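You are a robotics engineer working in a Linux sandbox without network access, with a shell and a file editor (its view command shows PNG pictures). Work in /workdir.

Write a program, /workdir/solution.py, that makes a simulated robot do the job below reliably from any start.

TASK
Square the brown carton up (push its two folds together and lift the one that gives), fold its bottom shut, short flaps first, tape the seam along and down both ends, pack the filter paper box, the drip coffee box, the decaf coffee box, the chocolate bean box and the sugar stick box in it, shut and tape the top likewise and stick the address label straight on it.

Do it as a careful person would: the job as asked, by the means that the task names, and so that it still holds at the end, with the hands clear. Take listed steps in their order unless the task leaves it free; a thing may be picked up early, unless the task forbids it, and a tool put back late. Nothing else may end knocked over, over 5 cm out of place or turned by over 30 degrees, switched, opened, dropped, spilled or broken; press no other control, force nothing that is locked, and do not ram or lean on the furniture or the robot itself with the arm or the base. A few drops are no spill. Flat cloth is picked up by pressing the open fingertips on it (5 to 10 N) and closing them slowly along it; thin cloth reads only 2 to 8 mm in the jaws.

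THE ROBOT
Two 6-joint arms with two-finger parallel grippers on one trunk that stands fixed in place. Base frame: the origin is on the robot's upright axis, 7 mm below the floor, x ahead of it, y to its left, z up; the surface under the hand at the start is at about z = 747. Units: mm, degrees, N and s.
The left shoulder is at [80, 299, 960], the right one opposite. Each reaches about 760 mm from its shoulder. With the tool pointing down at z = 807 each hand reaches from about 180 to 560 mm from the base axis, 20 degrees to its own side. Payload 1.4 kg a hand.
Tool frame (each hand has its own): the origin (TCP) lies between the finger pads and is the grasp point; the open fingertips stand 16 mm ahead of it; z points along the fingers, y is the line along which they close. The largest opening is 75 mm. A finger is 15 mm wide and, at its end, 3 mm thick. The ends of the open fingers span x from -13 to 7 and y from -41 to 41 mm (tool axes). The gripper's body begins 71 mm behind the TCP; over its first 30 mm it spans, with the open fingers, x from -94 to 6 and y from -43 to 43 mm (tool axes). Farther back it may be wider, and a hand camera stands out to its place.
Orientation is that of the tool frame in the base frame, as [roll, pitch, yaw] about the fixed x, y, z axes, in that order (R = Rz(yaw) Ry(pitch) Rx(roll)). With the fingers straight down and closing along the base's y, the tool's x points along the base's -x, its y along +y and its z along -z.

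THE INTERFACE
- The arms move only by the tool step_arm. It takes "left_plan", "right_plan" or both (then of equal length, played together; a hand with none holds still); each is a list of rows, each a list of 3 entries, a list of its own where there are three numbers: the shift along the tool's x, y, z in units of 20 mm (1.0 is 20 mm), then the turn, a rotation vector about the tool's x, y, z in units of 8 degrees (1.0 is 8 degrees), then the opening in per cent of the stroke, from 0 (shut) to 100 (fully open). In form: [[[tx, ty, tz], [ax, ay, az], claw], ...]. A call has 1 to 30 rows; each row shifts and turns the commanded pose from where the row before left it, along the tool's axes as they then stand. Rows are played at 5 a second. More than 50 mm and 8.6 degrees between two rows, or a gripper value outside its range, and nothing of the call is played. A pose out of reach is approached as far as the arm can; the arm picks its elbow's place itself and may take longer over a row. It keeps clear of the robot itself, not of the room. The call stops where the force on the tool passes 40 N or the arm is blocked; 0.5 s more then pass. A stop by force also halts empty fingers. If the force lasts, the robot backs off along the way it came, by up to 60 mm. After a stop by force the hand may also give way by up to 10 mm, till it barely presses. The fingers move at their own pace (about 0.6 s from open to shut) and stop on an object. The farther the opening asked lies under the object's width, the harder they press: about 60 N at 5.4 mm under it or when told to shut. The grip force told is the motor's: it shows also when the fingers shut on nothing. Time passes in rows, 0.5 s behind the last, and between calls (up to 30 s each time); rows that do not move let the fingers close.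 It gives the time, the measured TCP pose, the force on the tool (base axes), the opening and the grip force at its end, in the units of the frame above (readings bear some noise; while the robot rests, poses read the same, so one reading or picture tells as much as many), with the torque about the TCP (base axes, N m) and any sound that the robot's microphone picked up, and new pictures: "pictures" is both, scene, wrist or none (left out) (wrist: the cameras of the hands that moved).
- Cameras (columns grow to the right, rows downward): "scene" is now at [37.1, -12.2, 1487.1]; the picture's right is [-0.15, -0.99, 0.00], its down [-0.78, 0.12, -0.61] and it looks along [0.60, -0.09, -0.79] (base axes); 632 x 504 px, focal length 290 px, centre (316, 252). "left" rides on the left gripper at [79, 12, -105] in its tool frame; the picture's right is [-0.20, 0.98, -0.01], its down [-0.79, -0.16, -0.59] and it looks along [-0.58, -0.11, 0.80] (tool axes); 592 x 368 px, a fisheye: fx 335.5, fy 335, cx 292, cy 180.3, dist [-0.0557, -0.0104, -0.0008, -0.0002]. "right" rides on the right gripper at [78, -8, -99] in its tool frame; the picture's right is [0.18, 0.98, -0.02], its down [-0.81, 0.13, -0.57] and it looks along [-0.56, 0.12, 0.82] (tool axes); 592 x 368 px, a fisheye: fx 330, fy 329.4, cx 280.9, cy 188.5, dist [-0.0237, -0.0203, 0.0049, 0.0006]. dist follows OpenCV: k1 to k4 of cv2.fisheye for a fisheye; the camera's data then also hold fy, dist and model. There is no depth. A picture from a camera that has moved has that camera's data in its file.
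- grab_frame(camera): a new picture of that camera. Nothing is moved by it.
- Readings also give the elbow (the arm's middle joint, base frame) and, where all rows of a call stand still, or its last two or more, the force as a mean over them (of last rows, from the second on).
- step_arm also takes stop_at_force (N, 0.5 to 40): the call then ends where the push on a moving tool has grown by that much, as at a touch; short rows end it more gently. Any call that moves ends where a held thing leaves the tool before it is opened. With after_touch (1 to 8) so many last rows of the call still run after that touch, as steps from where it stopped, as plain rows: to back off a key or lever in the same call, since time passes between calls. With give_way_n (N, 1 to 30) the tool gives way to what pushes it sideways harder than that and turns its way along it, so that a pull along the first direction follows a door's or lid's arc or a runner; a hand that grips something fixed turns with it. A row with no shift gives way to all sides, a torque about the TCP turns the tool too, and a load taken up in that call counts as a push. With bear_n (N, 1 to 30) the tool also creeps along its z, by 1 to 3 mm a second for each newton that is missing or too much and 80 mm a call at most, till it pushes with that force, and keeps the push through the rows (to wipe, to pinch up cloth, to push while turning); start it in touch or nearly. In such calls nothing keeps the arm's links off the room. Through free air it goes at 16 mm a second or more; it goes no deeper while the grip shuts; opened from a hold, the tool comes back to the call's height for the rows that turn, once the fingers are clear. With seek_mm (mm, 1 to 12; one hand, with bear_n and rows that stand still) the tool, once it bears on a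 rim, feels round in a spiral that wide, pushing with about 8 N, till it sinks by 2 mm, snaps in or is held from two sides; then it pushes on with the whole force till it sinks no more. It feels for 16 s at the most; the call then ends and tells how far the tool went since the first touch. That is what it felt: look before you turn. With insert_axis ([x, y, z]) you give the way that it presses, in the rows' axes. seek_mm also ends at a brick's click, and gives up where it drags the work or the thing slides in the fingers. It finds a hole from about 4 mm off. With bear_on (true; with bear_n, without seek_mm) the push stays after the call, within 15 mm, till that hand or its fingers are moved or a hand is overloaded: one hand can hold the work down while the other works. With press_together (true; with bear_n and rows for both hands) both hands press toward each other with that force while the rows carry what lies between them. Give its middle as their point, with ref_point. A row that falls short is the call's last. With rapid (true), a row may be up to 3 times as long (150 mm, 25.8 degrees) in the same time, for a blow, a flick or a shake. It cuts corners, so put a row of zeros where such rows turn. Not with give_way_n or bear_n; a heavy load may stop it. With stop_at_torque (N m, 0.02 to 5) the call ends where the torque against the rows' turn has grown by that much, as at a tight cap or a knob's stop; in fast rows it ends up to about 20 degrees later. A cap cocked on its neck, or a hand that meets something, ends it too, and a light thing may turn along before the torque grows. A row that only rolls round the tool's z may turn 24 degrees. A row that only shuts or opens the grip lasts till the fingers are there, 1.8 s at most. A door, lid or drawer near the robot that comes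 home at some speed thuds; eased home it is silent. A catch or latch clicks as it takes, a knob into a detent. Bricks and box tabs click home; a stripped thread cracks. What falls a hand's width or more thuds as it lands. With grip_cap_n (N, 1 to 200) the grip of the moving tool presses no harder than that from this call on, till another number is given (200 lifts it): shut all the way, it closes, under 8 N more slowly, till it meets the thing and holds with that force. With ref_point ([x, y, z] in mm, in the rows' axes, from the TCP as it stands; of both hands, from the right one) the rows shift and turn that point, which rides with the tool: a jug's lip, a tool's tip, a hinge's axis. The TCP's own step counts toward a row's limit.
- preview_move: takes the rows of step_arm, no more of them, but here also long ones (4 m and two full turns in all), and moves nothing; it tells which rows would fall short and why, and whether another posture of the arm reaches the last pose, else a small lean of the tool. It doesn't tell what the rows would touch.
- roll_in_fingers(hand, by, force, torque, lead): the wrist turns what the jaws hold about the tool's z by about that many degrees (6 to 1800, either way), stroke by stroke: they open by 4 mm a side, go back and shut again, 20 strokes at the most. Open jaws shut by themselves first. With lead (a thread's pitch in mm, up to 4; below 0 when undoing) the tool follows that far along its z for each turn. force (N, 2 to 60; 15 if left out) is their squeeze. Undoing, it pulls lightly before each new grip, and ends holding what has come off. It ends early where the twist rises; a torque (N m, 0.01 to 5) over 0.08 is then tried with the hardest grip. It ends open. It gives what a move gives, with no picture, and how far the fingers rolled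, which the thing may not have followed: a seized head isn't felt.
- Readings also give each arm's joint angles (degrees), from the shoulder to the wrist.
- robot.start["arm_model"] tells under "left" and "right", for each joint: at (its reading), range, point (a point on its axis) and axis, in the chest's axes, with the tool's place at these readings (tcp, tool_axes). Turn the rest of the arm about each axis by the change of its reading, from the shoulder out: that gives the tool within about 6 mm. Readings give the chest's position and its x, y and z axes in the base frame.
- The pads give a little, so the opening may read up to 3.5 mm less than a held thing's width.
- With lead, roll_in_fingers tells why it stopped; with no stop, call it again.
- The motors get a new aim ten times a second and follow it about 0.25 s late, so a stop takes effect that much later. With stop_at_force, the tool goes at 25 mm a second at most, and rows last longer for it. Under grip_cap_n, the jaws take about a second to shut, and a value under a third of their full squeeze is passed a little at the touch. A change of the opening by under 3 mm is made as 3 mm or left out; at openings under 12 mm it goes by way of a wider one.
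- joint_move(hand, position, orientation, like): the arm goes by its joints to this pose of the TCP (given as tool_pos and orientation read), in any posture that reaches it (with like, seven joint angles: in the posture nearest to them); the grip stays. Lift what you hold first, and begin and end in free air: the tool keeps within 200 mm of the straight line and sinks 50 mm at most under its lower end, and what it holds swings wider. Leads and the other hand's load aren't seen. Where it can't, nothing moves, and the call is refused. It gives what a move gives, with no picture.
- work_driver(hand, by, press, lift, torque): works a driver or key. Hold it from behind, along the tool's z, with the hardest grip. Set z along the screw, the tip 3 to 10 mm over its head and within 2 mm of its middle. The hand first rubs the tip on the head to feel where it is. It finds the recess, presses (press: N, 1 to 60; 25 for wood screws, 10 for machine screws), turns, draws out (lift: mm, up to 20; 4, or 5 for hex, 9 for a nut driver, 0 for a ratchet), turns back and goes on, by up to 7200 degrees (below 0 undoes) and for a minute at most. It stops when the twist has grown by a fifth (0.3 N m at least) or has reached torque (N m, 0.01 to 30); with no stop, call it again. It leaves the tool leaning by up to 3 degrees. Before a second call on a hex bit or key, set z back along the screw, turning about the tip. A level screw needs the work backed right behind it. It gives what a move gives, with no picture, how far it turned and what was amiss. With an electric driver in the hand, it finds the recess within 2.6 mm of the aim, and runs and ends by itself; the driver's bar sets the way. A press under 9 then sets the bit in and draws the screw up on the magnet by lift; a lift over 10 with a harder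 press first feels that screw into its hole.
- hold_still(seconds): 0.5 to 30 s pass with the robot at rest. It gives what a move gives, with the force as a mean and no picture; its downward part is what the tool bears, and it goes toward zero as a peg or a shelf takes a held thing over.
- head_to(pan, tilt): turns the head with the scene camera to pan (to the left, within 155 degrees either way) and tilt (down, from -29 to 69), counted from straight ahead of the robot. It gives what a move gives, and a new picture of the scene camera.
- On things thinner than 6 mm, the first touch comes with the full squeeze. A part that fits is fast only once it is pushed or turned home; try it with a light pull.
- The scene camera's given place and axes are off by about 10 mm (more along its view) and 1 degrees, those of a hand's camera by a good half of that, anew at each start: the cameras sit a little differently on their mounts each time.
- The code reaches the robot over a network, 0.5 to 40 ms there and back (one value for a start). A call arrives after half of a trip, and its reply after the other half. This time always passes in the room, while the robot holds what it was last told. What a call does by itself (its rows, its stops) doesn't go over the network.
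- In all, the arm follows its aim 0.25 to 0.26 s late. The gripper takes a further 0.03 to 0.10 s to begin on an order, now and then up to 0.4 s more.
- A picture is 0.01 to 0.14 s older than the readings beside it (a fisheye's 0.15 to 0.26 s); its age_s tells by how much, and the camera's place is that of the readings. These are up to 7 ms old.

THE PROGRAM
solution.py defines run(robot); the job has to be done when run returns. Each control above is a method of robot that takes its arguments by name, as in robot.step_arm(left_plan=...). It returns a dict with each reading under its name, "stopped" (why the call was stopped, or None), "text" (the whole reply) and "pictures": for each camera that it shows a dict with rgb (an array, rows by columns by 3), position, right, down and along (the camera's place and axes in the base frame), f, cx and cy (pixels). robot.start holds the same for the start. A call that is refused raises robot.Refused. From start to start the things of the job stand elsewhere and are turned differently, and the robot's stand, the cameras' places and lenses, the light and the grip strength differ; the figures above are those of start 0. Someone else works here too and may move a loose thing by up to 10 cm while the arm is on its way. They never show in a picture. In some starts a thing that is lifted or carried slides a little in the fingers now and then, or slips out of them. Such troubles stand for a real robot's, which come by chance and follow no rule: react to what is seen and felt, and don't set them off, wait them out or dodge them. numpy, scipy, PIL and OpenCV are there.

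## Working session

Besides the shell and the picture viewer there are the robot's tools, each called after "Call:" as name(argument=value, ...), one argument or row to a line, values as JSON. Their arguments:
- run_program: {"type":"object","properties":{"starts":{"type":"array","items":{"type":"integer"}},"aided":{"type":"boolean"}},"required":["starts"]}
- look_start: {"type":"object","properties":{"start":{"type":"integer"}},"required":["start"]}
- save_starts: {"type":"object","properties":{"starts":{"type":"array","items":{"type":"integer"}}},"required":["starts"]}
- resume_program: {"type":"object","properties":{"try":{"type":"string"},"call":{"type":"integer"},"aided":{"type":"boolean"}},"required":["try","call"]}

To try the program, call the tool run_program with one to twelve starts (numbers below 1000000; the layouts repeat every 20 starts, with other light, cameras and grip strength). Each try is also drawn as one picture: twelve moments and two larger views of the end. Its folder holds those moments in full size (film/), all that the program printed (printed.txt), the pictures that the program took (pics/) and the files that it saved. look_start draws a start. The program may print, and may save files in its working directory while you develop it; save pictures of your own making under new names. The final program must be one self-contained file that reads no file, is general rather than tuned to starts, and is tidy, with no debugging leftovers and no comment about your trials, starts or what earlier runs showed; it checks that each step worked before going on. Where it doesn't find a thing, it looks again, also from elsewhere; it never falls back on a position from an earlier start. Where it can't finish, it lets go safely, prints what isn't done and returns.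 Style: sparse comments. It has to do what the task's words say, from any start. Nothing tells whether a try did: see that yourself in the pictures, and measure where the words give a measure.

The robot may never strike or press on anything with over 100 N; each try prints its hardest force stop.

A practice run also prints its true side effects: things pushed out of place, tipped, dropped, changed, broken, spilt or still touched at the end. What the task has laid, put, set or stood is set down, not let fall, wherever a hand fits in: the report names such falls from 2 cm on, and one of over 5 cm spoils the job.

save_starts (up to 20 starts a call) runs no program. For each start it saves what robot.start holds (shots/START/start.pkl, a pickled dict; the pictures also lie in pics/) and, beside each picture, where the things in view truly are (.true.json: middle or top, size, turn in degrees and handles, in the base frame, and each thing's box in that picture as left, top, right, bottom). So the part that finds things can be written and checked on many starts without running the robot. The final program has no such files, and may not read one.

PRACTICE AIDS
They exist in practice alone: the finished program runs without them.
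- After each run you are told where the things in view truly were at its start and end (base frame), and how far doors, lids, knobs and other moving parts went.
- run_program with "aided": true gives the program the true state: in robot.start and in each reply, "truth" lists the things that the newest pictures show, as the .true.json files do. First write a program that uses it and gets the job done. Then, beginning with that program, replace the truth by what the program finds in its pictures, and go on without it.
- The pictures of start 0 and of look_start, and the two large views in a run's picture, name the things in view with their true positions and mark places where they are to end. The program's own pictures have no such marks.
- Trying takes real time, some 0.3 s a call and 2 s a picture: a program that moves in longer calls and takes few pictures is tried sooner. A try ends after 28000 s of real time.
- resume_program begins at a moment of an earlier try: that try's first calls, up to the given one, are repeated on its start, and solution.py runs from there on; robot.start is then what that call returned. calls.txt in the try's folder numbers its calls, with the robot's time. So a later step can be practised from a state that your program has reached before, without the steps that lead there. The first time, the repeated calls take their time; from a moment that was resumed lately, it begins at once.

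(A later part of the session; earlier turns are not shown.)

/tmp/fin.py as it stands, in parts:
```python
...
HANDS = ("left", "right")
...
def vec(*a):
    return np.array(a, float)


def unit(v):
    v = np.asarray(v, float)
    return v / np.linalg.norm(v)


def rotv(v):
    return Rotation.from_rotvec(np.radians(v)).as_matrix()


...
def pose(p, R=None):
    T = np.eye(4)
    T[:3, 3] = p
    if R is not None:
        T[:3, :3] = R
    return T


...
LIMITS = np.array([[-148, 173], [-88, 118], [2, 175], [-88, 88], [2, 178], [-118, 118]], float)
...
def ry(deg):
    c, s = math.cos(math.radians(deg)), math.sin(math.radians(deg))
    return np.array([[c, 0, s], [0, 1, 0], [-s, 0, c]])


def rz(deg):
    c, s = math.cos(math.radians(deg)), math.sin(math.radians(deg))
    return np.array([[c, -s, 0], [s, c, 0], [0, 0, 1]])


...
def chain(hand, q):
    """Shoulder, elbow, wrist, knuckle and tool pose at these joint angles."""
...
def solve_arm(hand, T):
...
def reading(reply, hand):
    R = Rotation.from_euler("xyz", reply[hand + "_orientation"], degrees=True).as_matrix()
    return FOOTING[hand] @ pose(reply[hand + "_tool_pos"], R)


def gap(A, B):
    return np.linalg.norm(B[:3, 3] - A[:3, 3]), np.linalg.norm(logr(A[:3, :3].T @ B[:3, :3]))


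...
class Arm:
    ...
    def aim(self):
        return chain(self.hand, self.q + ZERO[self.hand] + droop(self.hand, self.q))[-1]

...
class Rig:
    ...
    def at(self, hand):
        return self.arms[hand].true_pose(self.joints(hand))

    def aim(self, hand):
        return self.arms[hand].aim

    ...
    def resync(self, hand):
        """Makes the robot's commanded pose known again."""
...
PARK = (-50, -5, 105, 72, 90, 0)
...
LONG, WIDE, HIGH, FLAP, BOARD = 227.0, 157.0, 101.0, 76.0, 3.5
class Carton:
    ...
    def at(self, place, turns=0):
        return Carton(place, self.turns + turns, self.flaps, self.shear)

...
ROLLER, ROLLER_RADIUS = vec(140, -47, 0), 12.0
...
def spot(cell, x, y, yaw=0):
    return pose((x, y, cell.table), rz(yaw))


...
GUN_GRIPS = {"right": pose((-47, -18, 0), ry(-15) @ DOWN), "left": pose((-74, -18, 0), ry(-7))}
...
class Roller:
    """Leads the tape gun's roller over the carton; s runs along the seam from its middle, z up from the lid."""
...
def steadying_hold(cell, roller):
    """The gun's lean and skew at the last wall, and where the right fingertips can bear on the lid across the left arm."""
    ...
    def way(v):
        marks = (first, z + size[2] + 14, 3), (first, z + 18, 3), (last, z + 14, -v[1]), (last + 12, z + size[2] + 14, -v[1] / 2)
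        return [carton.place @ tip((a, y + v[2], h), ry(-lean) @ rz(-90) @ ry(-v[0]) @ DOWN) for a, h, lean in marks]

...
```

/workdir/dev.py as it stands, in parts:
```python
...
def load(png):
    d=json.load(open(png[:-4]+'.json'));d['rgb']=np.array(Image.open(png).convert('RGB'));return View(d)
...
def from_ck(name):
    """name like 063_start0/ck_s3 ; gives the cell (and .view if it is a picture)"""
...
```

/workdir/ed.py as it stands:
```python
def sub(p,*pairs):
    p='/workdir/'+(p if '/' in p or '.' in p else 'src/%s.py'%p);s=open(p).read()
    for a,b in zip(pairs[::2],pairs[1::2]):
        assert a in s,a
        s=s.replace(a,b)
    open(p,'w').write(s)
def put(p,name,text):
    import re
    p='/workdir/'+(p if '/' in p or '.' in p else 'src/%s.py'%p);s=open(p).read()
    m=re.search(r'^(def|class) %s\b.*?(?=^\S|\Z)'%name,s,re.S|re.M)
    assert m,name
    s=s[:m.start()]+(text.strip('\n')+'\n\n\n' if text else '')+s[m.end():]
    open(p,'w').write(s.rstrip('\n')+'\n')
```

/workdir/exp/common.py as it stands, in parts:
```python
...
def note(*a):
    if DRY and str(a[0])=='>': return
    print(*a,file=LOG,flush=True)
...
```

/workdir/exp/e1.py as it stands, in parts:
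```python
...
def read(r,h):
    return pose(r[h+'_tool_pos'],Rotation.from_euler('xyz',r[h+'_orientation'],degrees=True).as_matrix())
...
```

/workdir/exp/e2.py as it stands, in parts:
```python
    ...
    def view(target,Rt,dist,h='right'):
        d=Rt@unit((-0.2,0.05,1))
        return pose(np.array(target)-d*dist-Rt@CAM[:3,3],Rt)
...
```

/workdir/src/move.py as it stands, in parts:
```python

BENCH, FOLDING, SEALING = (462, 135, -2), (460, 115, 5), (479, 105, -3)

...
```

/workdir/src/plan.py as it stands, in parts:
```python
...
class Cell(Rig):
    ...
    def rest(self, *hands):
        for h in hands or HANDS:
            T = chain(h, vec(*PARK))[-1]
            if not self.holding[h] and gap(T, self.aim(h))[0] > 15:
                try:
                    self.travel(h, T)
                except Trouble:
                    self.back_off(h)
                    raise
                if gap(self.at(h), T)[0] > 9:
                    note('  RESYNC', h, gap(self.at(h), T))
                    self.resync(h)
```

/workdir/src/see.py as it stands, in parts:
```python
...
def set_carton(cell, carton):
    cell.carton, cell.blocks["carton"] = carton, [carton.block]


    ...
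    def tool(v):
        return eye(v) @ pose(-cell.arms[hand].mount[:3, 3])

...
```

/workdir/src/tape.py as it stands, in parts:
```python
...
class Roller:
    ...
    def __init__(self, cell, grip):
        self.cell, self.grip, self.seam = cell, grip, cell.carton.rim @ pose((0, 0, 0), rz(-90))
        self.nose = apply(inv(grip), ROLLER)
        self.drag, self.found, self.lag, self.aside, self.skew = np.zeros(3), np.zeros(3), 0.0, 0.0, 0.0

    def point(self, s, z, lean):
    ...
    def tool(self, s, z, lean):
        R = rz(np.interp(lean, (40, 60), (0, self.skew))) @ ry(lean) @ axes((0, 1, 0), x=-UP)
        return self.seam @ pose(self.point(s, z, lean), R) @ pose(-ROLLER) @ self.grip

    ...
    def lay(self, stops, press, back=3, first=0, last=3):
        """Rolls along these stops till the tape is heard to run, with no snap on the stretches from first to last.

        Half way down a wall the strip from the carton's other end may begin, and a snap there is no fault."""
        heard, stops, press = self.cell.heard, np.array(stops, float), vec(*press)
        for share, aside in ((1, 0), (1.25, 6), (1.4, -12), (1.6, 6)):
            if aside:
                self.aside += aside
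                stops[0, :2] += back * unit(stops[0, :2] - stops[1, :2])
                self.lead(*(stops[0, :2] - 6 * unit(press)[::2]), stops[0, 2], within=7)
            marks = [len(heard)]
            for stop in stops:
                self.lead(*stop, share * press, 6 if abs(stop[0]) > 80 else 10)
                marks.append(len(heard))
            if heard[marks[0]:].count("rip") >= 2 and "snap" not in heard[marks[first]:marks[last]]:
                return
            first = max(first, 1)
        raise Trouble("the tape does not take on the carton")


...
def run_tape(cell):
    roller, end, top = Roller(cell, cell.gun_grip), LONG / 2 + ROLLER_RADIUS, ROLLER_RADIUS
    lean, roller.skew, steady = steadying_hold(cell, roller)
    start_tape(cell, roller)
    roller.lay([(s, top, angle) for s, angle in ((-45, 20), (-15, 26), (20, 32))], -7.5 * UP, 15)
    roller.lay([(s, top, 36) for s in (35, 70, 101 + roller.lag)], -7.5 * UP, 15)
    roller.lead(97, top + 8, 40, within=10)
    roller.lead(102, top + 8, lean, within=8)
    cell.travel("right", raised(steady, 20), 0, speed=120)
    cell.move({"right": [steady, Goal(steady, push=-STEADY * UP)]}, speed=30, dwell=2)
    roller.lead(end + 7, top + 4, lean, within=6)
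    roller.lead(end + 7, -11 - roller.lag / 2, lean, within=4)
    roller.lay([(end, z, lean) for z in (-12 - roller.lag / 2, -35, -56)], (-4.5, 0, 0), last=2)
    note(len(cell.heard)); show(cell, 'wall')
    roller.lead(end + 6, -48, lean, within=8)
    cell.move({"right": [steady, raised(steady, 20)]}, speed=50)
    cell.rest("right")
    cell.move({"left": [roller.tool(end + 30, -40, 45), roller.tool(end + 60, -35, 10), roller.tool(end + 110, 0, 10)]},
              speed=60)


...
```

```bash
cd /workdir && cat src/rig.py | sed -n 1,228p
```

```text
class Trouble(Exception):
    pass


def reading(reply, hand):
    R = Rotation.from_euler("xyz", reply[hand + "_orientation"], degrees=True).as_matrix()
    return FOOTING[hand] @ pose(reply[hand + "_tool_pos"], R)


def gap(A, B):
    return np.linalg.norm(B[:3, 3] - A[:3, 3]), np.linalg.norm(logr(A[:3, :3].T @ B[:3, :3]))


def nudge(a):
    return pose(a[:3], rotv(a[3:6]))


DOWN = axes((0, 0, -1), x=(-1, 0, 0))
STIFFNESS = np.radians([80.0, 80.0, 80.0, 10.0, 10.0, 10.0])
FRICTION = vec(0.33, 0.85, 0.6, 0.55, 0.55, 0.6)
SAG = vec(0, 0.1, 0.02, 0.35, 0.4, 0.3)
BACKLASH = vec(0.17, 0.04, 0, 0.04, 0.07, 0.05)
STROKE = 75.0


def droop(hand, q):
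    weight = vec(0, 0, -10)
    lever = chain(hand, q)[-1][:3, :3] @ vec(-0.035, 0, -0.1)
    return SAG * (jacobian(hand, q).T @ np.r_[weight, np.cross(lever, weight)])


class Arm:
    """One arm: its calibration, and what it was last told."""

    def __init__(self, hand, reply):
        self.hand = hand
        self.mount = inv(reading(reply, hand)) @ View(reply["pictures"][hand]).T
        self.sent = reading(reply, hand)
        self.q = solve_arm(hand, self.sent)[0]
        self.heading = np.zeros(6)
        self.trim = np.zeros(6)
        self.push = np.zeros(6)
        self.load = (0.0, np.zeros(3))
        self.width = min(STROKE, reply[hand + "_opening"])

    def true_pose(self, q):
        return chain(self.hand, q + ZERO[self.hand] + droop(self.hand, q) - BACKLASH * self.heading)[-1]

    @property
    def aim(self):
        return chain(self.hand, self.q + ZERO[self.hand] + droop(self.hand, self.q))[-1]

    def motor_angles(self, T):
        q, margin = solve_arm(self.hand, T)
        if margin < -3:
            raise Trouble("the %s hand cannot reach %s" % (self.hand, T[:3, 3].round()))
        return q - ZERO[self.hand] - droop(self.hand, q)

    def strain(self, q, T, push):
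        lift = self.load[0] * UP
        return jacobian(self.hand, q).T @ (push + np.r_[lift, np.cross(T[:3, :3] @ self.load[1] / 1000, lift)]) / STIFFNESS

    def strained(self, goal):
        q = solve_arm(self.hand, goal.T)[0]
        return q + self.strain(q, goal.T, goal.push) - ZERO[self.hand]

    def rows(self, T, width, push):
        """Rows toward true pose T, led so as to beat the joints' friction and to push as asked."""
        q = self.motor_angles(T)
        self.heading = np.clip(self.heading + 5 * (q - self.q), -1, 1)
        self.trim *= np.exp(-np.abs(q - self.q) / 3)
        self.q, self.width, self.push = q, width, push
        lead = (FRICTION + BACKLASH) * self.heading + self.trim + self.strain(q, T, push)
        q = np.clip(q + lead, LIMITS[:, 0] + 0.3, LIMITS[:, 1] - 0.3)
        q[2] = max(q[2], FORE_BEND + 8)
        return chain(self.hand, q)[-1]


class Rig:
    def __init__(self, robot):
        self.robot = robot
        self.last = robot.start
        self.arms = {h: Arm(h, robot.start) for h in HANDS}
        self.head, self.gaze = np.eye(4), None
        self.white = {}
        self.heard = []

    def call(self, name, **kw):
        reply = getattr(self.robot, name)(**kw)
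        for line in reply["text"].splitlines():
            if line.startswith("heard: "):
                self.heard += line[7:].split(", ")
        if "left_tool_pos" in reply:
            self.last = reply
        return reply

    def joints(self, hand):
        return solve_arm(hand, reading(self.last, hand))[0]

    def at(self, hand):
        return self.arms[hand].true_pose(self.joints(hand))

    def aim(self, hand):
        return self.arms[hand].aim

    def opening(self, hand):
        return self.last[hand + "_opening"]

    def play(self, paths, **kw):
        """paths: for each hand a list of (true pose, opening in mm, wrench), all of one length."""
        goals = {h: [(self.arms[h].rows(*step), step[1]) for step in path] for h, path in paths.items()}
        marks = {h: [(self.arms[h].sent, None)] for h in paths}
        for i in range(len(next(iter(paths.values())))):
            spans = [gap(marks[h][-1][0], goals[h][i][0]) for h in paths]
            n = max(1, math.ceil(max(max(d / 49, a / 8.4) for d, a in spans)))
            for h in paths:
                A, (B, width) = marks[h][-1][0], goals[h][i]
                marks[h] += [(blend(A, B, (k + 1) / n), width) for k in range(n)]
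        total = len(next(iter(marks.values()))) - 1
        size = math.ceil(total / math.ceil(total / 30))
        for first in range(0, total, size):
            plans = {}
            for h in paths:
                part = marks[h][first:first + size + 1]
                steps = [(inv(A) @ B, width) for (A, _), (B, width) in zip(part, part[1:])]
                plans[h + "_plan"] = [[(D[:3, 3] / 20).tolist(), (logr(D[:3, :3]) / 8).tolist(),
                                       float(np.clip(100 * width / STROKE, 0, 100))] for D, width in steps]
                self.arms[h].sent = part[-1][0]
            try:
                reply = self.call("step_arm", **plans, **kw)
            except self.robot.Refused as refusal:
                reply = {"stopped": str(refusal)}
            if reply["stopped"] or "out of reach" in reply["text"]:
                for h in paths:
                    self.resync(h)
                if reply["stopped"] or max(map(float, re.findall(r"short by ([\d.]+) mm", reply["text"])), default=99) > 10:
                    for h in paths:
                        self.arms[h].q, self.arms[h].trim, self.arms[h].push = self.joints(h), np.zeros(6), np.zeros(6)
                    raise Trouble(reply["stopped"] or "an arm fell short of its goal")

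    def resync(self, hand):
        """Makes the robot's commanded pose known again."""
        self.arms[hand].sent = reading(self.last, hand)
        try:
            self.call("joint_move", hand=hand, position=list(self.last[hand + "_tool_pos"]),
                      orientation=list(self.last[hand + "_orientation"]), like=list(self.last[hand + "_joint angles"]))
        except self.robot.Refused as refusal:
            print("The %s arm keeps its last aim: %s" % (hand, refusal))

    def leg(self, hand, A, B, speed, joints):
        d, a = gap(A, B)
        n = max(1, math.ceil(max(5 * d / speed, a / min(7.5, max(2.5, speed / 12)))))
        if not joints:
            return n, lambda s: blend(A, B, s)
        qa, qb = solve_arm(hand, A)[0], solve_arm(hand, B)[0]
        return math.ceil(1.1 * n), lambda s: chain(hand, qa + s * (qb - qa))[-1]

    def move(self, goals, speed=150, joints=False, dwell=0, **kw):
        """goals: for each hand a list of Goal; the hands pass their goals together."""
        goals = {h: [g if isinstance(g, Goal) else Goal(g) for g in (G if isinstance(G, list) else [G])]
                 for h, G in goals.items()}
        now = {h: (self.aim(h), self.arms[h].width, self.arms[h].push) for h in goals}
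        paths = {h: [] for h in goals}
        for i in range(max(map(len, goals.values()))):
            stage = {h: G[min(i, len(G) - 1)] for h, G in goals.items()}
            pace = min([g.speed for g in stage.values() if g.speed] or [speed])
            for h, g in stage.items():
                self.arms[h].motor_angles(g.T)
            legs = {h: self.leg(h, now[h][0], g.T, pace, joints) for h, g in stage.items()}
            n = max([k for k, _ in legs.values()]
                    + [math.ceil(np.linalg.norm((g.push - now[h][2])[:3]) / 4) for h, g in stage.items()])
            for h, g in stage.items():
                _, width, push = now[h]
                width = width if g.width is None else g.width
                paths[h] += [(legs[h][1](s), width, push + s * (g.push - push)) for s in np.arange(1, n + 1) / n]
                now[h] = (g.T, width, g.push)
        for h, path in paths.items():
            path += path[-1:] * dwell
            for T, _, _ in path:
                if solve_arm(h, T)[1] < -3:
                    raise Trouble("the %s hand cannot pass %s" % (h, T[:3, 3].round()))
        return self.play(paths, **kw)

    def go(self, hand, T, width=None, push=None, **kw):
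        return self.move({hand: Goal(T, width, push)}, **kw)

    def grip(self, hand, width, **kw):
        arm = self.arms[hand]
        return self.play({hand: [(arm.aim, width, arm.push)] * (8 if kw else 4)}, **kw)

    def settle(self, *hands, within=1.2, tries=3):
        for _ in range(tries):
            off = [h for h in hands if gap(self.at(h), self.aim(h))[0] > within]
            if not off:
                break
            for h in off:
                arm = self.arms[h]
                error = arm.q + BACKLASH * arm.heading - self.joints(h)
                far = np.abs(error) > 0.1
                flip = far & (np.sign(error) * arm.heading < 0.9)
                arm.trim = np.clip(np.where(flip, 0, arm.trim + 0.8 * error * far), -2, 2)
                arm.heading = np.where(far, np.sign(error), arm.heading)
            self.play({h: [(self.aim(h), self.arms[h].width, self.arms[h].push)] for h in off})

    def look(self, camera="scene", gaze=(0, 56)):
        if camera == "scene" and gaze != self.gaze:
            self.call("head_to", pan=gaze[0], tilt=gaze[1])
            self.gaze = gaze
        view = View(self.call("grab_frame", camera=camera)["pictures"][camera])
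        view.camera, view.white = camera, self.white.get(camera)
        if camera == "scene":
            view.given = view.T
            view.T = view.T @ self.head
        else:
            view.q, view.heading = self.joints(camera), self.arms[camera].heading.copy()
            view.T = self.at(camera) @ self.arms[camera].mount
        view.hands = {h: (solve_arm(h, self.at(h))[0], self.opening(h)) for h in HANDS}
        return view


class Goal:
    """A true tool pose, an opening, and a force (base axes) to exert at a point (tool axes)."""

    def __init__(self, T, width=None, push=None, speed=None, at=(0, 0, 14)):
        self.T, self.width, self.speed = T, width, speed
        self.push = np.zeros(6) if push is None else np.r_[push, np.cross(T[:3, :3] @ at / 1000, push)]
```

```bash
cd /workdir && cat > t1.py <<'E'
exec(open('dev.py').read())
import multiprocessing
def one(a):
    global note
    ck,x,y,yaw=a
    c=from_ck(ck);L=[];note=lambda *a:L.append(a)
    set_carton(c,c.carton.at(spot(c,x,y,yaw)));r=Roller(c,GUN_GRIPS['left']@pose((0,0,0),rz(0)))
    end=LONG/2+ROLLER_RADIUS;o=[]
    for sk in (0,-2,-4):
        r.skew=sk;o.append(min((round(solve_arm('left',r.tool(end+ds,z,85))[1]),z) for ds,z in ((-21,14),(5,14),(0,-14),(3,-52))))
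    try: steadying_hold(c,r)
    except Trouble as t: L.append((0,'X',0))
    return ck[-1],x,y,yaw,o,L[0][1:3],solve_arm('left',r.tool(end,-52,85))[0].round(),round(min(solve_arm('left',r.tool(-end-d,-52,5))[1] for d in (0,35)))
for r in multiprocessing.Pool(2).map(one,[(ck,483,99,yaw) for ck in ('085_start349/ck_s5','085_start349/ck_s9') for yaw in (1,-2,-5,-8)]): print(*r)
print(LIMITS.T)
E
python3 t1.py; for s in 316 317 343 347 349 352 355 356 357 358; do W=100 ./lg 085 $s | grep -B5 "^ gun \[" | grep "^carton@" | cut -d' ' -f2-9 | tr '\n' '|'; echo; done
```

```text
5 483 99 1 [(-7, 14), (-3, 14), (2, -52)] (47, '85-6') [ 68.  79.  46. -35. 146. -85.] 29
5 483 99 -2 [(1, -52), (5, 14), (10, -52)] (46, '85-2') [ 68.  79.  44. -34. 147. -85.] 31
5 483 99 -5 [(9, -52), (13, 14), (18, -52)] (45, '850') [ 69.  77.  50. -37. 147. -85.] 32
5 483 99 -8 [(17, 14), (22, -52), (26, 14)] (41, '850') [ 70.  72.  60. -42. 145. -85.] 34
9 483 99 1 [(-12, -52), (-7, -52), (-3, -52)] (44, '75-4') [ 68.  92.  36. -38. 146. -85.] 14
9 483 99 -2 [(-4, -52), (0, -52), (5, -52)] (48, '80-4') [ 69.  86.  50. -45. 144. -85.] 14
9 483 99 -5 [(4, -52), (8, -52), (13, -52)] (48, '800') [ 70.  83.  54. -48. 144. -85.] 14
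9 483 99 -8 [(12, -52), (16, -52), (21, -52)] (42, '800') [ 72.  77.  68. -56. 141. -85.] 14
[[-148.  -88.    2.  -88.    2. -118.]
 [ 173.  118.  175.   88.  178.  118.]]
1 [456 115] 8 off [-3 6] 1|1 [483 97] -1 off [4 -8] 2|3 [462 112] 7 off [-3 1] 0|3 [485 97] -1 off [6 -8] 2|
1 [457 113] 7 off [-5 4] 0|1 [485 99] -1 off [6 -6] 2|3 [458 107] 6 off [-3 2] 1|3 [487 95] -2 off [8 -9] 1|
1 [463 106] 5 off [1 4] 0|1 [482 100] -1 off [3 -5] 2|3 [462 112] 3 off [-2 2] 0|3 [484 100] -3 off [5 -5] 0|3 [484 100] -3 off [0 0] 0|3 [484 100] -3 off [0 0] 0|
1 [462 117] 6 off [-5 5] 1|1 [481 99] -2 off [2 -5] 1|3 [465 119] 3 off [2 2] 0|3 [482 98] -2 off [3 -7] 1|
1 [461 121] 10 off [-1 8] 1|1 [481 100] 0 off [3 -4] 3|3 [460 112] 5 off [-2 2] 1|3 [483 99] -1 off [4 -5] 2|3 [477 96] 4 off [-7 -4] 5|3 [480 103] -2 off [1 -2] 1|
1 [457 118] 9 off [-4 8] 0|1 [482 99] 0 off [4 -6] 3|3 [462 110] 4 off [-1 1] 0|3 [485 101] -1 off [6 -4] 2|
1 [465 119] 6 off [1 6] 0|1 [480 99] -1 off [1 -6] 2|3 [462 115] 6 off [-2 1] 0|3 [484 101] -1 off [5 -4] 2|
1 [465 112] 9 off [-2 6] 1|1 [484 95] 1 off [6 -10] 4|3 [465 106] 6 off [-1 1] 0|3 [485 97] 0 off [7 -8] 3|
1 [460 111] 9 off [-2 6] 0|1 [482 99] 0 off [3 -6] 3|3 [457 108] 4 off [-3 0] 0|3 [482 99] -2 off [3 -6] 1|
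1 [458 107] 10 off [-4 5] 1|1 [482 98] -1 off [3 -7] 2|1 [482 86] -5 off [1 -12] -4|1 [480 101] 3 off [1 -4] 6|1 [484 100] -3 off [5 -5] 0|3 [460 111] 5 off [0 3] 0|3 [485 97] -3 off [7 -8] 0|3 [489 96] -2 off [3 -1] 1|3 [478 104] -4 off [-1 -1] -1|
```

```bash
cd /workdir && cat > e1.py <<'E'
exec(open('/workdir/ed.py').read())
sub('move','(479, 105, -3)','(479, 105, -6)')
sub('tape','''        self.drag, self.found, self.lag, self.aside, self.skew = np.zeros(3), np.zeros(3), 0.0, 0.0, 0.0
''','''        self.drag, self.found, self.twist = np.zeros((3, 3))
        self.lag = self.aside = self.skew = 0.0
''','R = rz(np.interp(lean, (40, 60), (0, self.skew))) @ ry(lean)','R = rotv(self.twist) @ rz(np.interp(lean, (40, 60), (0, self.skew))) @ ry(lean)',
'''        for share, aside in ((1, 0), (1.25, 6), (1.4, -12), (1.6, 6)):
            if aside:
                self.aside += aside
                stops[0, :2] += back * unit(stops[0, :2] - stops[1, :2])
''','''        way = unit(stops[1, :2] - stops[0, :2])
        for share, aside, twist in ((1, 0, 0), (1.2, 6, -2.5), (1.4, -12, 2.5), (1.5, 6, -2.5)):
            if aside:
                self.aside, self.twist = self.aside + aside, twist * vec(way[0], 0, way[1])
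                stops[0, :2] -= back * way
''','''"snap" not in heard[marks[first]:marks[last]]:
                return
''','''"snap" not in heard[marks[first]:marks[last]]:
                self.twist = np.zeros(3)
                return
''','(-4.5, 0, 0), last=2)','(-4.5, 0, 0), 0, last=2)')
E
python3 e1.py; W=190 ./lg 085 356 | grep -B1 "^TROUBLE\|^STEP" | grep "^TROUBLE\|^STEP" | cut -c1-120; W=170 ./lg 085 356 6 6 | head -60
```

```text
STEP 1 make room call 56 t 81 17:06 cpu 9
TROUBLE stopped in row 4 (left hand): the held thing left the tool make_room:2744 clear_boxes:2443 shift_box:2362
STEP 2 square the carton call 161 t 287 17:12 cpu 68
STEP 3 turn its bottom up call 192 t 354 17:13 cpu 78
STEP 4 fold the bottom call 211 t 395 17:14 cpu 84
STEP 5 tape the bottom call 303 t 593 17:17 cpu 95
STEP 6 turn it top up call 427 t 821 17:23 cpu 108
TROUBLE the carton does not come to stand the right way up turn_top_up:2766 roll_carton:1585
TROUBLE the carton does not come to stand the right way up turn_top_up:2766 roll_carton:1585
STEP 7 pack the boxes call 647 t 1295 17:32 cpu 175
STEP 8 fold the top call 806 t 1590 17:38 cpu 219
STEP 9 tape the top call 909 t 1736 17:42 cpu 226
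STEP 10 stick the label on call 1030 t 1954 17:47 cpu 239
STEP 11 END call 1105
STEP 6 turn it top up call 427 t 821 17:23 cpu 108
carton@428 1 [492 106] 1 off [0 0] 0 shear 0 [90 90] err [-1 -3] 0
moved t=846 l[450 264 879] e[0 0 11] F[0 5 1] o0 r[446 6 869] e[5 -1 1] F[-2 -7 3] o0 C[468 137 891] y-88 t180 bbf=90 bw=88 fbf=91 rbf=100 
carton@444 2 [467 131] 2 off [6 -4] 4 shear 0 [0 0] err [-2 -3] 0 tilt 180
moved t=879 l[451 262 831] e[-1 -1 1] F[0 4 0] o0 r[444 3 818] e[0 -5 -12] F[-2 -6 1] o0 C[512 126 902] y-91 t170 bbf=90 bw=88 rbf=100 
carton@459 2 [489 126] 0 off [27 -8] 2 shear 0 [0 0] err [-1 -2] 0 tilt 180
moved t=911 l[449 261 830] e[0 0 -1] F[-1 6 0] o0 r[446 2 817] e[0 -4 -12] F[-1 -6 1] o0 C[513 127 901] y-92 t170 bbf=90 bw=88 rbf=99 
carton@474 2 [489 125] -2 off [27 -9] 0 shear 0 [0 0] err [-1 -2] -1 tilt 180
moved t=943 l[448 261 829] e[0 0 -1] F[0 6 0] o0 r[444 3 819] e[0 -5 -11] F[-1 -6 1] o0 C[512 124 903] y-92 t170 bw=88 fbf=90 rbf=99 
carton@489 2 [492 124] -2 off [30 -10] 0 shear 0 [0 0] err [-1 -3] -1 tilt 180
moved t=976 l[448 261 829] e[-1 0 -1] F[-1 5 0] o0 r[444 3 817] e[-1 -5 -13] F[-2 -6 0] o0 C[513 129 899] y-91 t168 bbf=90 bw=88 rbf=99 
carton@504 2 [485 126] -1 off [24 -8] 1 shear 0 [0 0] err [-1 -3] 0 tilt 180
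moved t=1008 l[449 262 831] e[1 0 1] F[-2 6 1] o0 r[445 3 819] e[1 -4 -11] F[-1 -6 1] o0 C[510 125 902] y-92 t171 bw=88 fbf=90 rbf=99 
TROUBLE the carton does not come to stand the right way up turn_top_up:2766 roll_carton:1585
carton@521 2 [491 125] -1 off [30 -9] 1 shear 0 [0 0] err [-2 -3] 0 tilt 180
moved t=1045 l[448 261 829] e[0 0 -2] F[-1 7 1] o0 r[444 3 815] e[0 -4 -14] F[-1 -6 1] o0 C[516 128 900] y-92 t168 bbf=90 bw=88 rbf=99 
carton@536 2 [482 126] -2 off [20 -9] 0 shear 0 [0 0] err [-1 -2] 0 tilt 180
moved t=1077 l[449 262 829] e[0 0 -1] F[0 6 1] o0 r[445 3 819] e[0 -4 -11] F[0 -6 1] o0 C[510 127 901] y-92 t171 bw=88 fbf=90 rbf=99 
carton@551 2 [492 126] 0 off [30 -8] 2 shear 0 [0 0] err [-1 -2] 1 tilt 180
moved t=1110 l[447 260 831] e[0 0 1] F[-1 7 1] o0 r[445 3 815] e[-1 -4 -14] F[-1 -7 0] o0 C[501 131 895] y-91 t175 bbf=90 bw=88 fbf=90 rbf=99 
carton@566 2 [493 124] -3 off [31 -10] -1 shear 0 [0 0] err [-1 -3] 0 tilt 180
moved t=1143 l[448 261 829] e[0 0 -1] F[0 5 0] o0 r[445 3 819] e[1 -4 -11] F[-1 -6 1] o0 C[517 130 899] y-91 t166 bbf=90 bw=88 rbf=99 
carton@581 2 [478 126] -2 off [16 -9] 0 shear 0 [0 0] err [-1 -2] 0 tilt 180
moved t=1175 l[450 263 829] e[0 1 -1] F[-1 5 1] o0 r[445 4 819] e[0 -3 -11] F[-1 -6 0] o0 C[513 128 902] y-92 t170 bbf=90 bw=88 rbf=99 
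carton@596 2 [488 127] -1 off [26 -7] 1 shear 0 [0 0] err [-2 -3] 0 tilt 180
moved t=1207 l[449 262 828] e[0 1 -3] F[0 6 1] o0 r[444 4 819] e[-1 -4 -11] F[-2 -7 2] o0 C[510 128 900] y-92 t171 bw=88 fbf=90 rbf=99 
TROUBLE the carton does not come to stand the right way up turn_top_up:2766 roll_carton:1585
carton@613 2 [489 125] -2 off [27 -9] 0 shear 0 [0 0] err [-1 -3] 0 tilt 180
moved t=1244 l[448 261 831] e[0 0 0] F[-1 6 2] o0 r[443 4 816] e[-1 -3 -14] F[-2 -7 0] o0 C[506 132 896] y-90 t172 bbf=90 bw=88 rbf=99 
 RESYNC right (np.float64(9.267594864339518), np.float64(1.245913161691736))
carton@629 2 [491 126] -2 off [29 -8] 0 shear 0 [0 0] err [-1 -2] 0 tilt 180
moved t=1277 l[453 263 835] e[5 2 4] F[2 7 2] o0 r[451 5 838] e[7 -3 8] F[0 -6 2] o0 C[547 130 788] y-92 t90 bw=88 lbf=98 rbf=98 
carton@644 3 [470 129] -4 off [8 -6] -2 shear 0 [2 0] err [0 -1] -2
left []
```

```bash
cd /workdir && W=190 ./lg 085 356 2 5 | grep -v "^carton@" | cut -c1-150 | head -40; grep -c RESYNC runs/08[345]_*/log.txt | grep -v ":0" | tr '\n' ' '; grep -h RESYNC runs/08[345]_*/log.txt | sed 's/np.float64//g' | cut -c1-60; grep -n "def call_\|def call" -A22 exp/common.py | head -60
```

```text
STEP 2 square the carton call 161 t 287 17:12 cpu 68
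left []
square 14 [-44 0 9 0 -35 15 39 0]
open t=312 l[373 236 752] e[-2 -7 3] F[-1 12 1] o0 r[447 -134 764] e[-2 -6 -13] F[3 -12 -1] o0 C[406 124 741] y-79 t2 bw=178 
open t=314 l[374 234 753] e[-1 -8 4] F[-5 26 -1] o0 r[447 -128 764] e[-1 0 -13] F[6 -27 2] o0 C[406 124 737] y-79 t0 bw=173 
open t=316 l[373 236 752] e[-3 -6 1] F[-3 14 -1] o0 r[446 -112 821] e[1 -2 -4] F[3 -15 5] o0 C[407 125 737] y-78 t0 bw=150 
over t=341 r[396 81 838] e[-4 0 -12] F[-1 -3 5] o0 C[406 113 737] y-80 t0 bw=45 
STEP 3 turn its bottom up call 192 t 354 17:13 cpu 78
moved t=378 l[430 237 913] e[-3 -4 0] F[-2 4 1] o0 r[473 -12 904] e[-2 0 -8] F[-1 -4 2] o0 C[386 83 864] y-84 t90 bw=69 
STEP 4 fold the bottom call 211 t 395 17:14 cpu 84
short t=418 l[432 200 958] e[3 3 4] F[-1 4 5] o0 r[486 11 957] e[10 -7 3] F[-1 -5 3] o0 C[394 87 862] y-77 t90 bw=84 lbf=34 rbf=34 
short t=455 l[448 191 891] e[19 -7 20] F[1 -5 6] o0 r[488 -4 855] e[-4 -12 -16] F[-2 4 1] o0 C[405 74 862] y-73 t90 bw=87 lbf=160 rbf=169 
moved t=488 l[427 235 897] e[-7 -7 -1] F[-2 3 1] o0 r[480 -15 894] e[5 -3 -3] F[1 -5 0] o0 C[388 100 862] y-81 t90 bw=88 lbf=95 rbf=101 
short t=525 l[442 205 868] e[-5 -1 -3] F[0 -6 -1] o0 r[472 10 865] e[-5 0 -6] F[-3 4 2] o0 C[391 102 862] y-81 t90 bw=90 lbf=168 rbf=167 
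long t=578 l[492 120 929] e[4 -2 3] F[-2 0 7] o0 r[442 97 922] e[5 0 1] F[0 -1 9] o70 C[389 108 862] y-80 t90 bbf=91 bw=93 fbf=91 lbf=102 rbf=101 
STEP 5 tape the bottom call 303 t 593 17:17 cpu 95
moved t=611 l[464 230 897] e[-6 -4 -1] F[-2 5 0] o0 r[484 -27 899] e[8 -3 2] F[3 -5 0] o0 C[407 100 862] y-88 t90 bbf=53 bw=88 fbf=53 lbf=102 rbf=101 
 gun [495 -258 764] -7 [0 0 1] right 15 0
 gun hover [0 -1 0]
 held [4.1 -1.5 3.6 -2.9 -1.7 -0.7] 0.98
 held [1.7 -2.6 2.9 -2.9 1.8 -2.6] 0.98
steady 29 75-6 [3.5 -22.9 -47.8 37.1 33.4 13.8]
held t=681 l[485 265 1078] e[-2 -3 -1] F[-2 0 -4] o22 r[485 41 917] e[-5 -2 -8] F[0 1 22] o48 C[408 101 862] y-89 t90 bbf=90 bw=88 fbf=91 lbf=102 rbf=
 tight 25 persist:2836 tape_seam:2786 run_tape:2181
 tight 23 tape_seam:2786 run_tape:2182 lead:2057
 tight 33 tape_seam:2786 run_tape:2183 lead:2057
 tight 27 run_tape:2184 lay:2082 lead:2057
 tight 29 run_tape:2184 lay:2082 lead:2057
 tight 26 run_tape:2184 lay:2082 lead:2057
 tight 32 run_tape:2184 lay:2082 lead:2057
 tight 18 run_tape:2184 lay:2082 lead:2057
 tight 20 run_tape:2184 lay:2082 lead:2057
 tight 22 run_tape:2184 lay:2082 lead:2057
12
wall t=755 l[473 -216 948] e[2 1 5] F[2 -5 -3] o22 r[461 48 922] e[6 6 -3] F[0 0 19] o0 C[418 113 862] y-89 t90 bbf=91 bw=88 fbf=91 lbf=102 rbf=101 
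 !call 397 heard: snap
 held [-3.9 2.8 0.3 -0.2 0.3 0.1] 0.99
 held [8.1 -1.1 -2.6 -2.9 0.8 -1.5] 0.98
runs/083_start306/log.txt:1 runs/083_start602/log.txt:1 runs/083_start604/log.txt:1 runs/084_start333/log.txt:1 runs/085_start316/log.txt:1 runs/085_start343/log.txt:1 runs/085_start346/log.txt:1 runs/085_start356/log.txt:1   RESYNC right ((9.092446006365426), (1.2542108022224565))
  RESYNC left ((10.795991661901589), (1.3102862987948236))
  RESYNC left ((9.162536939238475), (0.651473236387763))
  RESYNC right ((13.121443995445526), (1.3542541253883649))
  RESYNC right ((9.6611835612983), (1.4176477106135976))
  RESYNC left ((9.303214146036503), (0.81710646254057))
  RESYNC right ((116.8622287340315), (23.500022380964577))
  RESYNC right ((9.267594864339518), (1.245913161691736))
30:def call(self,name,**kw):
31-    r=_call(self,name,**kw);NCALL[0]+=1;truth(r)
32-    if DRY: self.heard+=['rip','rip']
33-    extra=[l for l in r['text'].split('\n') if l and not re.match(r'(heard: (rip|, )+$|time_s|left_|right_|chest|head pan|left joints|right joints|stops so|stopped)',l) and 'mean' not in l and 'picture' not in l.lower()]
34-    if (extra or r['stopped']) and name!='grab_frame': note('  !call',NCALL[0],(r['stopped'] or '')[:90],*[e.replace('approached as far as the arm can','')[:130] for e in extra])
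35-    return r
36-Rig.call=call
37-_play=Rig.play
38-def play(self,paths,**kw):
39-    q={h:solve_arm(h,self.arms[h].sent)[0] for h in HANDS};m=999
40-    for i in range(0,len(next(iter(paths.values()))),2):
41-        for h,p in paths.items(): g=Goal(p[i][0]);g.push=p[i][2];q[h]=self.arms[h].strained(g)
42-        m=min(m,Solids([],moved(inv(FOOTING['left']),arm_balls('left',q['left'],PALM,True))).room(moved(inv(FOOTING['right']),arm_balls('right',q['right'],PALM,True))))
43-    j=min(solve_arm(h,T)[1] for h,p in paths.items() for T,_,_ in p)
44-    if j<0.5: note('  edge',round(j,1),*[f.name for f in traceback.extract_stack()[-5:-2]])
45-    if m<33: note('  tight',round(m),*['%s:%d'%(f.name,f.lineno) for f in traceback.extract_stack()[-5:-2]])
46-    return _play(self,paths,**kw)
47-Rig.play=play
48-def where(): return ' '.join('%s:%d'%(f.name,f.lineno) for f in traceback.extract_tb(sys.exc_info()[2])[1:5])
49-def away(robot): robot.head_to(pan=150,tilt=-20)
50-def flat_(o):
51-    if isinstance(o,dict): return {k:flat_(v) for k,v in o.items()}
52-    if isinstance(o,list): return [flat_(v) for v in o]
```

```bash
cd /workdir && cat > evp.py <<'E'
# z error of parked hands over a run, with stops marked
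exec(open('dev.py').read());from_ck('')
import multiprocessing
def one(d):
    stops=[int(l.split()[1]) for l in open(d+'/log.txt') if '!call' in l and ('stopped' in l or 'reach' in l)]
    E={h:[] for h in HANDS}
    for n in sorted(int(f.split('_v')[1][:-4]) for f in glob.glob(d+'/ck_v*.pkl')):
        if n<60: continue
        c=from_ck(f'{d[5:]}/ck_v{n}')
        for h in HANDS:
            if gap(c.aim(h),chain(h,vec(*PARK))[-1])[0]<1: E[h].append((n,(chain(h,c.view.hands[h][0])[-1]-c.aim(h))[:3,3]))
    o=d[14:]+' '+str(stops)
    cuts=sorted({0,400,800,9999,*stops})
    for h in HANDS:
        o+=' '+h[0]+':'
        for a,b in zip(cuts,cuts[1:]):
            e=[x for n,x in E[h] if a<=n<b]
            if e: o+=' (%d %d %d)'%tuple(np.median(e,0).round())
    return o
for r in multiprocessing.Pool(2).map(one,sorted(glob.glob('runs/%s_*'%sys.argv[1]))): print(r)
E
python3 evp.py 085; grep -h "stopped\|reach" runs/083_start306/log.txt | cut -c1-100
```

```text
316 [72, 91] l: (-1 0 2) (-3 -3 -4) (-1 0 0) (-2 1 -1) (-3 -1 -4) r: (0 -1 -6) (1 0 0) (1 2 2)
317 [] l: (-1 -1 1) (0 -1 1) (0 -1 2) r: (-2 0 1) (1 0 0) (1 0 -3)
341 [1, 3, 5, 7, 9, 11] l: r:
343 [650] l: (1 0 2) (2 0 1) (7 3 3) (8 0 4) r: (-1 1 1) (-2 0 -1) (2 -1 2) (0 -1 -2)
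346 [301] l: (0 1 -1) (0 0 1) r: (-1 -2 -1) (3 0 0)
347 [] l: (0 0 1) (1 1 2) (3 1 0) r: (-1 0 0) (0 -2 0) (2 -1 -1)
349 [86] l: (0 -1 -1) (0 0 1) (-1 0 -1) (2 2 -4) r: (2 1 -4) (0 -1 -5) (-1 -2 -4)
352 [] l: (-1 0 1) (0 1 -2) (1 0 -4) r: (-1 1 0) (-1 1 2) (-2 1 -1)
355 [] l: (-1 0 1) (-3 2 2) (-3 4 -5) r: (-1 0 0) (2 2 -2) (3 1 0)
356 [100, 101] l: (0 0 2) (0 -1 1) (0 -1 0) (3 -3 -3) r: (0 -1 -5) (0 -1 1) (0 -1 1)
357 [] l: (0 0 -1) (2 -1 -3) (2 -1 0) r: (-2 -1 0) (-2 0 1) (-4 1 0)
358 [] l: (0 1 1) (1 0 1) (2 3 -1) r: (-1 -1 1) (-1 0 0) (0 2 -3)
  !call 82 stopped in row 5 (left hand): the held thing left the tool; the commanded pose is now the
TROUBLE stopped in row 5 (left hand): the held thing left the tool; the commanded pose is now the me
  !call 577 stopped in row 19 (left hand): the held thing left the tool; the commanded pose is now t
TROUBLE stopped in row 19 (left hand): the held thing left the tool; the commanded pose is now the m
```

```bash
cd /workdir && cat > e1.py <<'E'
exec(open('/workdir/ed.py').read())
sub('rig','''                for h in paths:
                    self.resync(h)
''','''                for h in HANDS if reply["stopped"] else paths:
                    self.arms[h].sent = reading(self.last, h)
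                    self.resync(h)
''','''        """Makes the robot's commanded pose known again."""
        self.arms[hand].sent = reading(self.last, hand)
''','''        """Makes the robot's commanded pose known again: it drifts over many rows, and a stop resets it for both arms."""
        now = reading(self.last, hand)
''','''like=list(self.last[hand + "_joint angles"]))
''','''like=list(self.last[hand + "_joint angles"]))
            self.arms[hand].sent = now
''')
sub('plan','''                if gap(self.at(h), T)[0] > 9:
                    note('  RESYNC', h, gap(self.at(h), T))
                    self.resync(h)
''','''                self.resync(h)
''')
E
python3 e1.py; grep '!call' runs/085_start341/log.txt | head -2 | cut -c1-400; sed -n 170,192p src/calib.py; sed -n 1,8p src/calib.py; python3 - <<'E'
import pickle
for s in (341,101,1,0,107):
    d=pickle.load(open(f'shots/{s}/start.pkl','rb'));print(s,[d[k] for k in ('left_tool_pos','left_joint angles','right_tool_pos','right_joint angles','right_orientation','head pan, tilt')])
E
```

```text
  !call 1  left hand out of reach, : row 1 (row 1: the arm would meet the robot's body; short by 20.0 mm and 8.0 degrees)
  !call 3  left hand out of reach, : row 1 (row 1: the arm would meet the robot's body; short by 16.0 mm and 2.0 degrees)
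        raise Trouble("the cameras' pictures do not agree")
    for h in HANDS:
        rig.arms[h].mount = mounts[h] @ nudge(x[part[h]])
        FOOTING[h], ZERO[h] = footing(h, x), x[part[h]][6:12]
        rig.arms[h].sent = FOOTING[h] @ rig.arms[h].sent
    for v, T in zip(views, cameras):
        v.T = T
    rig.head = inv(views[-1].given) @ views[-1].T
    note("calibration", x, "miss", miss, "tips", fingertips(x), len(points))
    return points


def survey(rig):
    """Pictures from many postures, for calibrating the joints' zeros and the cameras' mounts."""
    for h in HANDS:
        rig.go(h, chain(h, vec(*PARK))[-1], STROKE, joints=True, speed=200)
    views = [rig.look(gaze=(25, 45)), rig.look(gaze=(-25, 45)), rig.look()]
    for h in HANDS:
        for q in SURVEY:
            rig.go(h, chain(h, vec(*q))[-1], joints=True, speed=200, dwell=2)
            views.insert(0, rig.look(h))
        rig.go(h, chain(h, vec(*PARK))[-1], joints=True, speed=200)
    return views


SURVEY = [(-6, 10, 98, 74, 62, -47), (3, -15, 111, 70, 89, -76), (10, 38, 70, 80, 88, -90), (38, 30, 84, 60, 115, -40),
          (30, 4, 125, 23, 68, -38), (29, 24, 98, 36, 112, 16), (43, 42, 57, 72, 101, 66), (44, 32, 82, 47, 98, 94),
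          (18, 10, 92, 66, 66, 60), (13, -5, 108, 68, 105, 73), (12, -4, 130, 24, 95, 2)]
PARK = (-50, -5, 105, 72, 90, 0)
FINGERTIPS = np.array([[4.6, -39.1, 16], [4.6, 39.3, 16]])

341 [[246.8, 310.8, 877.3], [-0.4, -51.0, 0.0, 163.4, 27.5, 89.4, -15.0], [244.1, -312.6, 874.9], [-0.5, -51.0, 0.0, 163.6, 27.9, 89.5, -16.6], [-167.3, 37.6, -159.4], [-34.9, 68.8]]
101 [[301.3, 393.1, 981.1], [-17.8, 6.6, 0.0, 97.5, 76.5, 90.6, -17.5], [306.8, -297.5, 982.0], [0.4, 3.7, 0.0, 100.3, 75.6, 89.5, -0.4], [179.5, 0.4, -179.2], [-33.0, 61.0]]
1 [[294.8, 382.5, 1002.5], [-15.9, 3.9, 0.0, 95.5, 80.3, 90.8, -16.5], [272.4, 18.6, 977.3], [51.0, 31.0, 0.0, 65.7, 82.7, 89.5, 50.7], [179.1, 0.0, -179.7], [6.1, 66.0]]
0 [[349.2, 282.7, 984.5], [3.3, 12.6, 0.0, 89.3, 77.2, 90.7, 3.3], [270.6, -45.0, 962.3], [45.2, 18.9, 0.0, 86.4, 74.0, 90.1, 44.9], [179.6, 0.6, -179.8], [-8.4, 52.3]]
107 [[230.0, 604.6, 961.8], [-54.5, 21.4, 0.0, 83.2, 74.5, 90.8, -54.3], [270.3, -29.4, 961.6], [46.5, 21.5, 0.0, 83.1, 74.8, 89.3, 46.3], [179.1, 0.0, -179.7], [-4.7, 62.8]]
```

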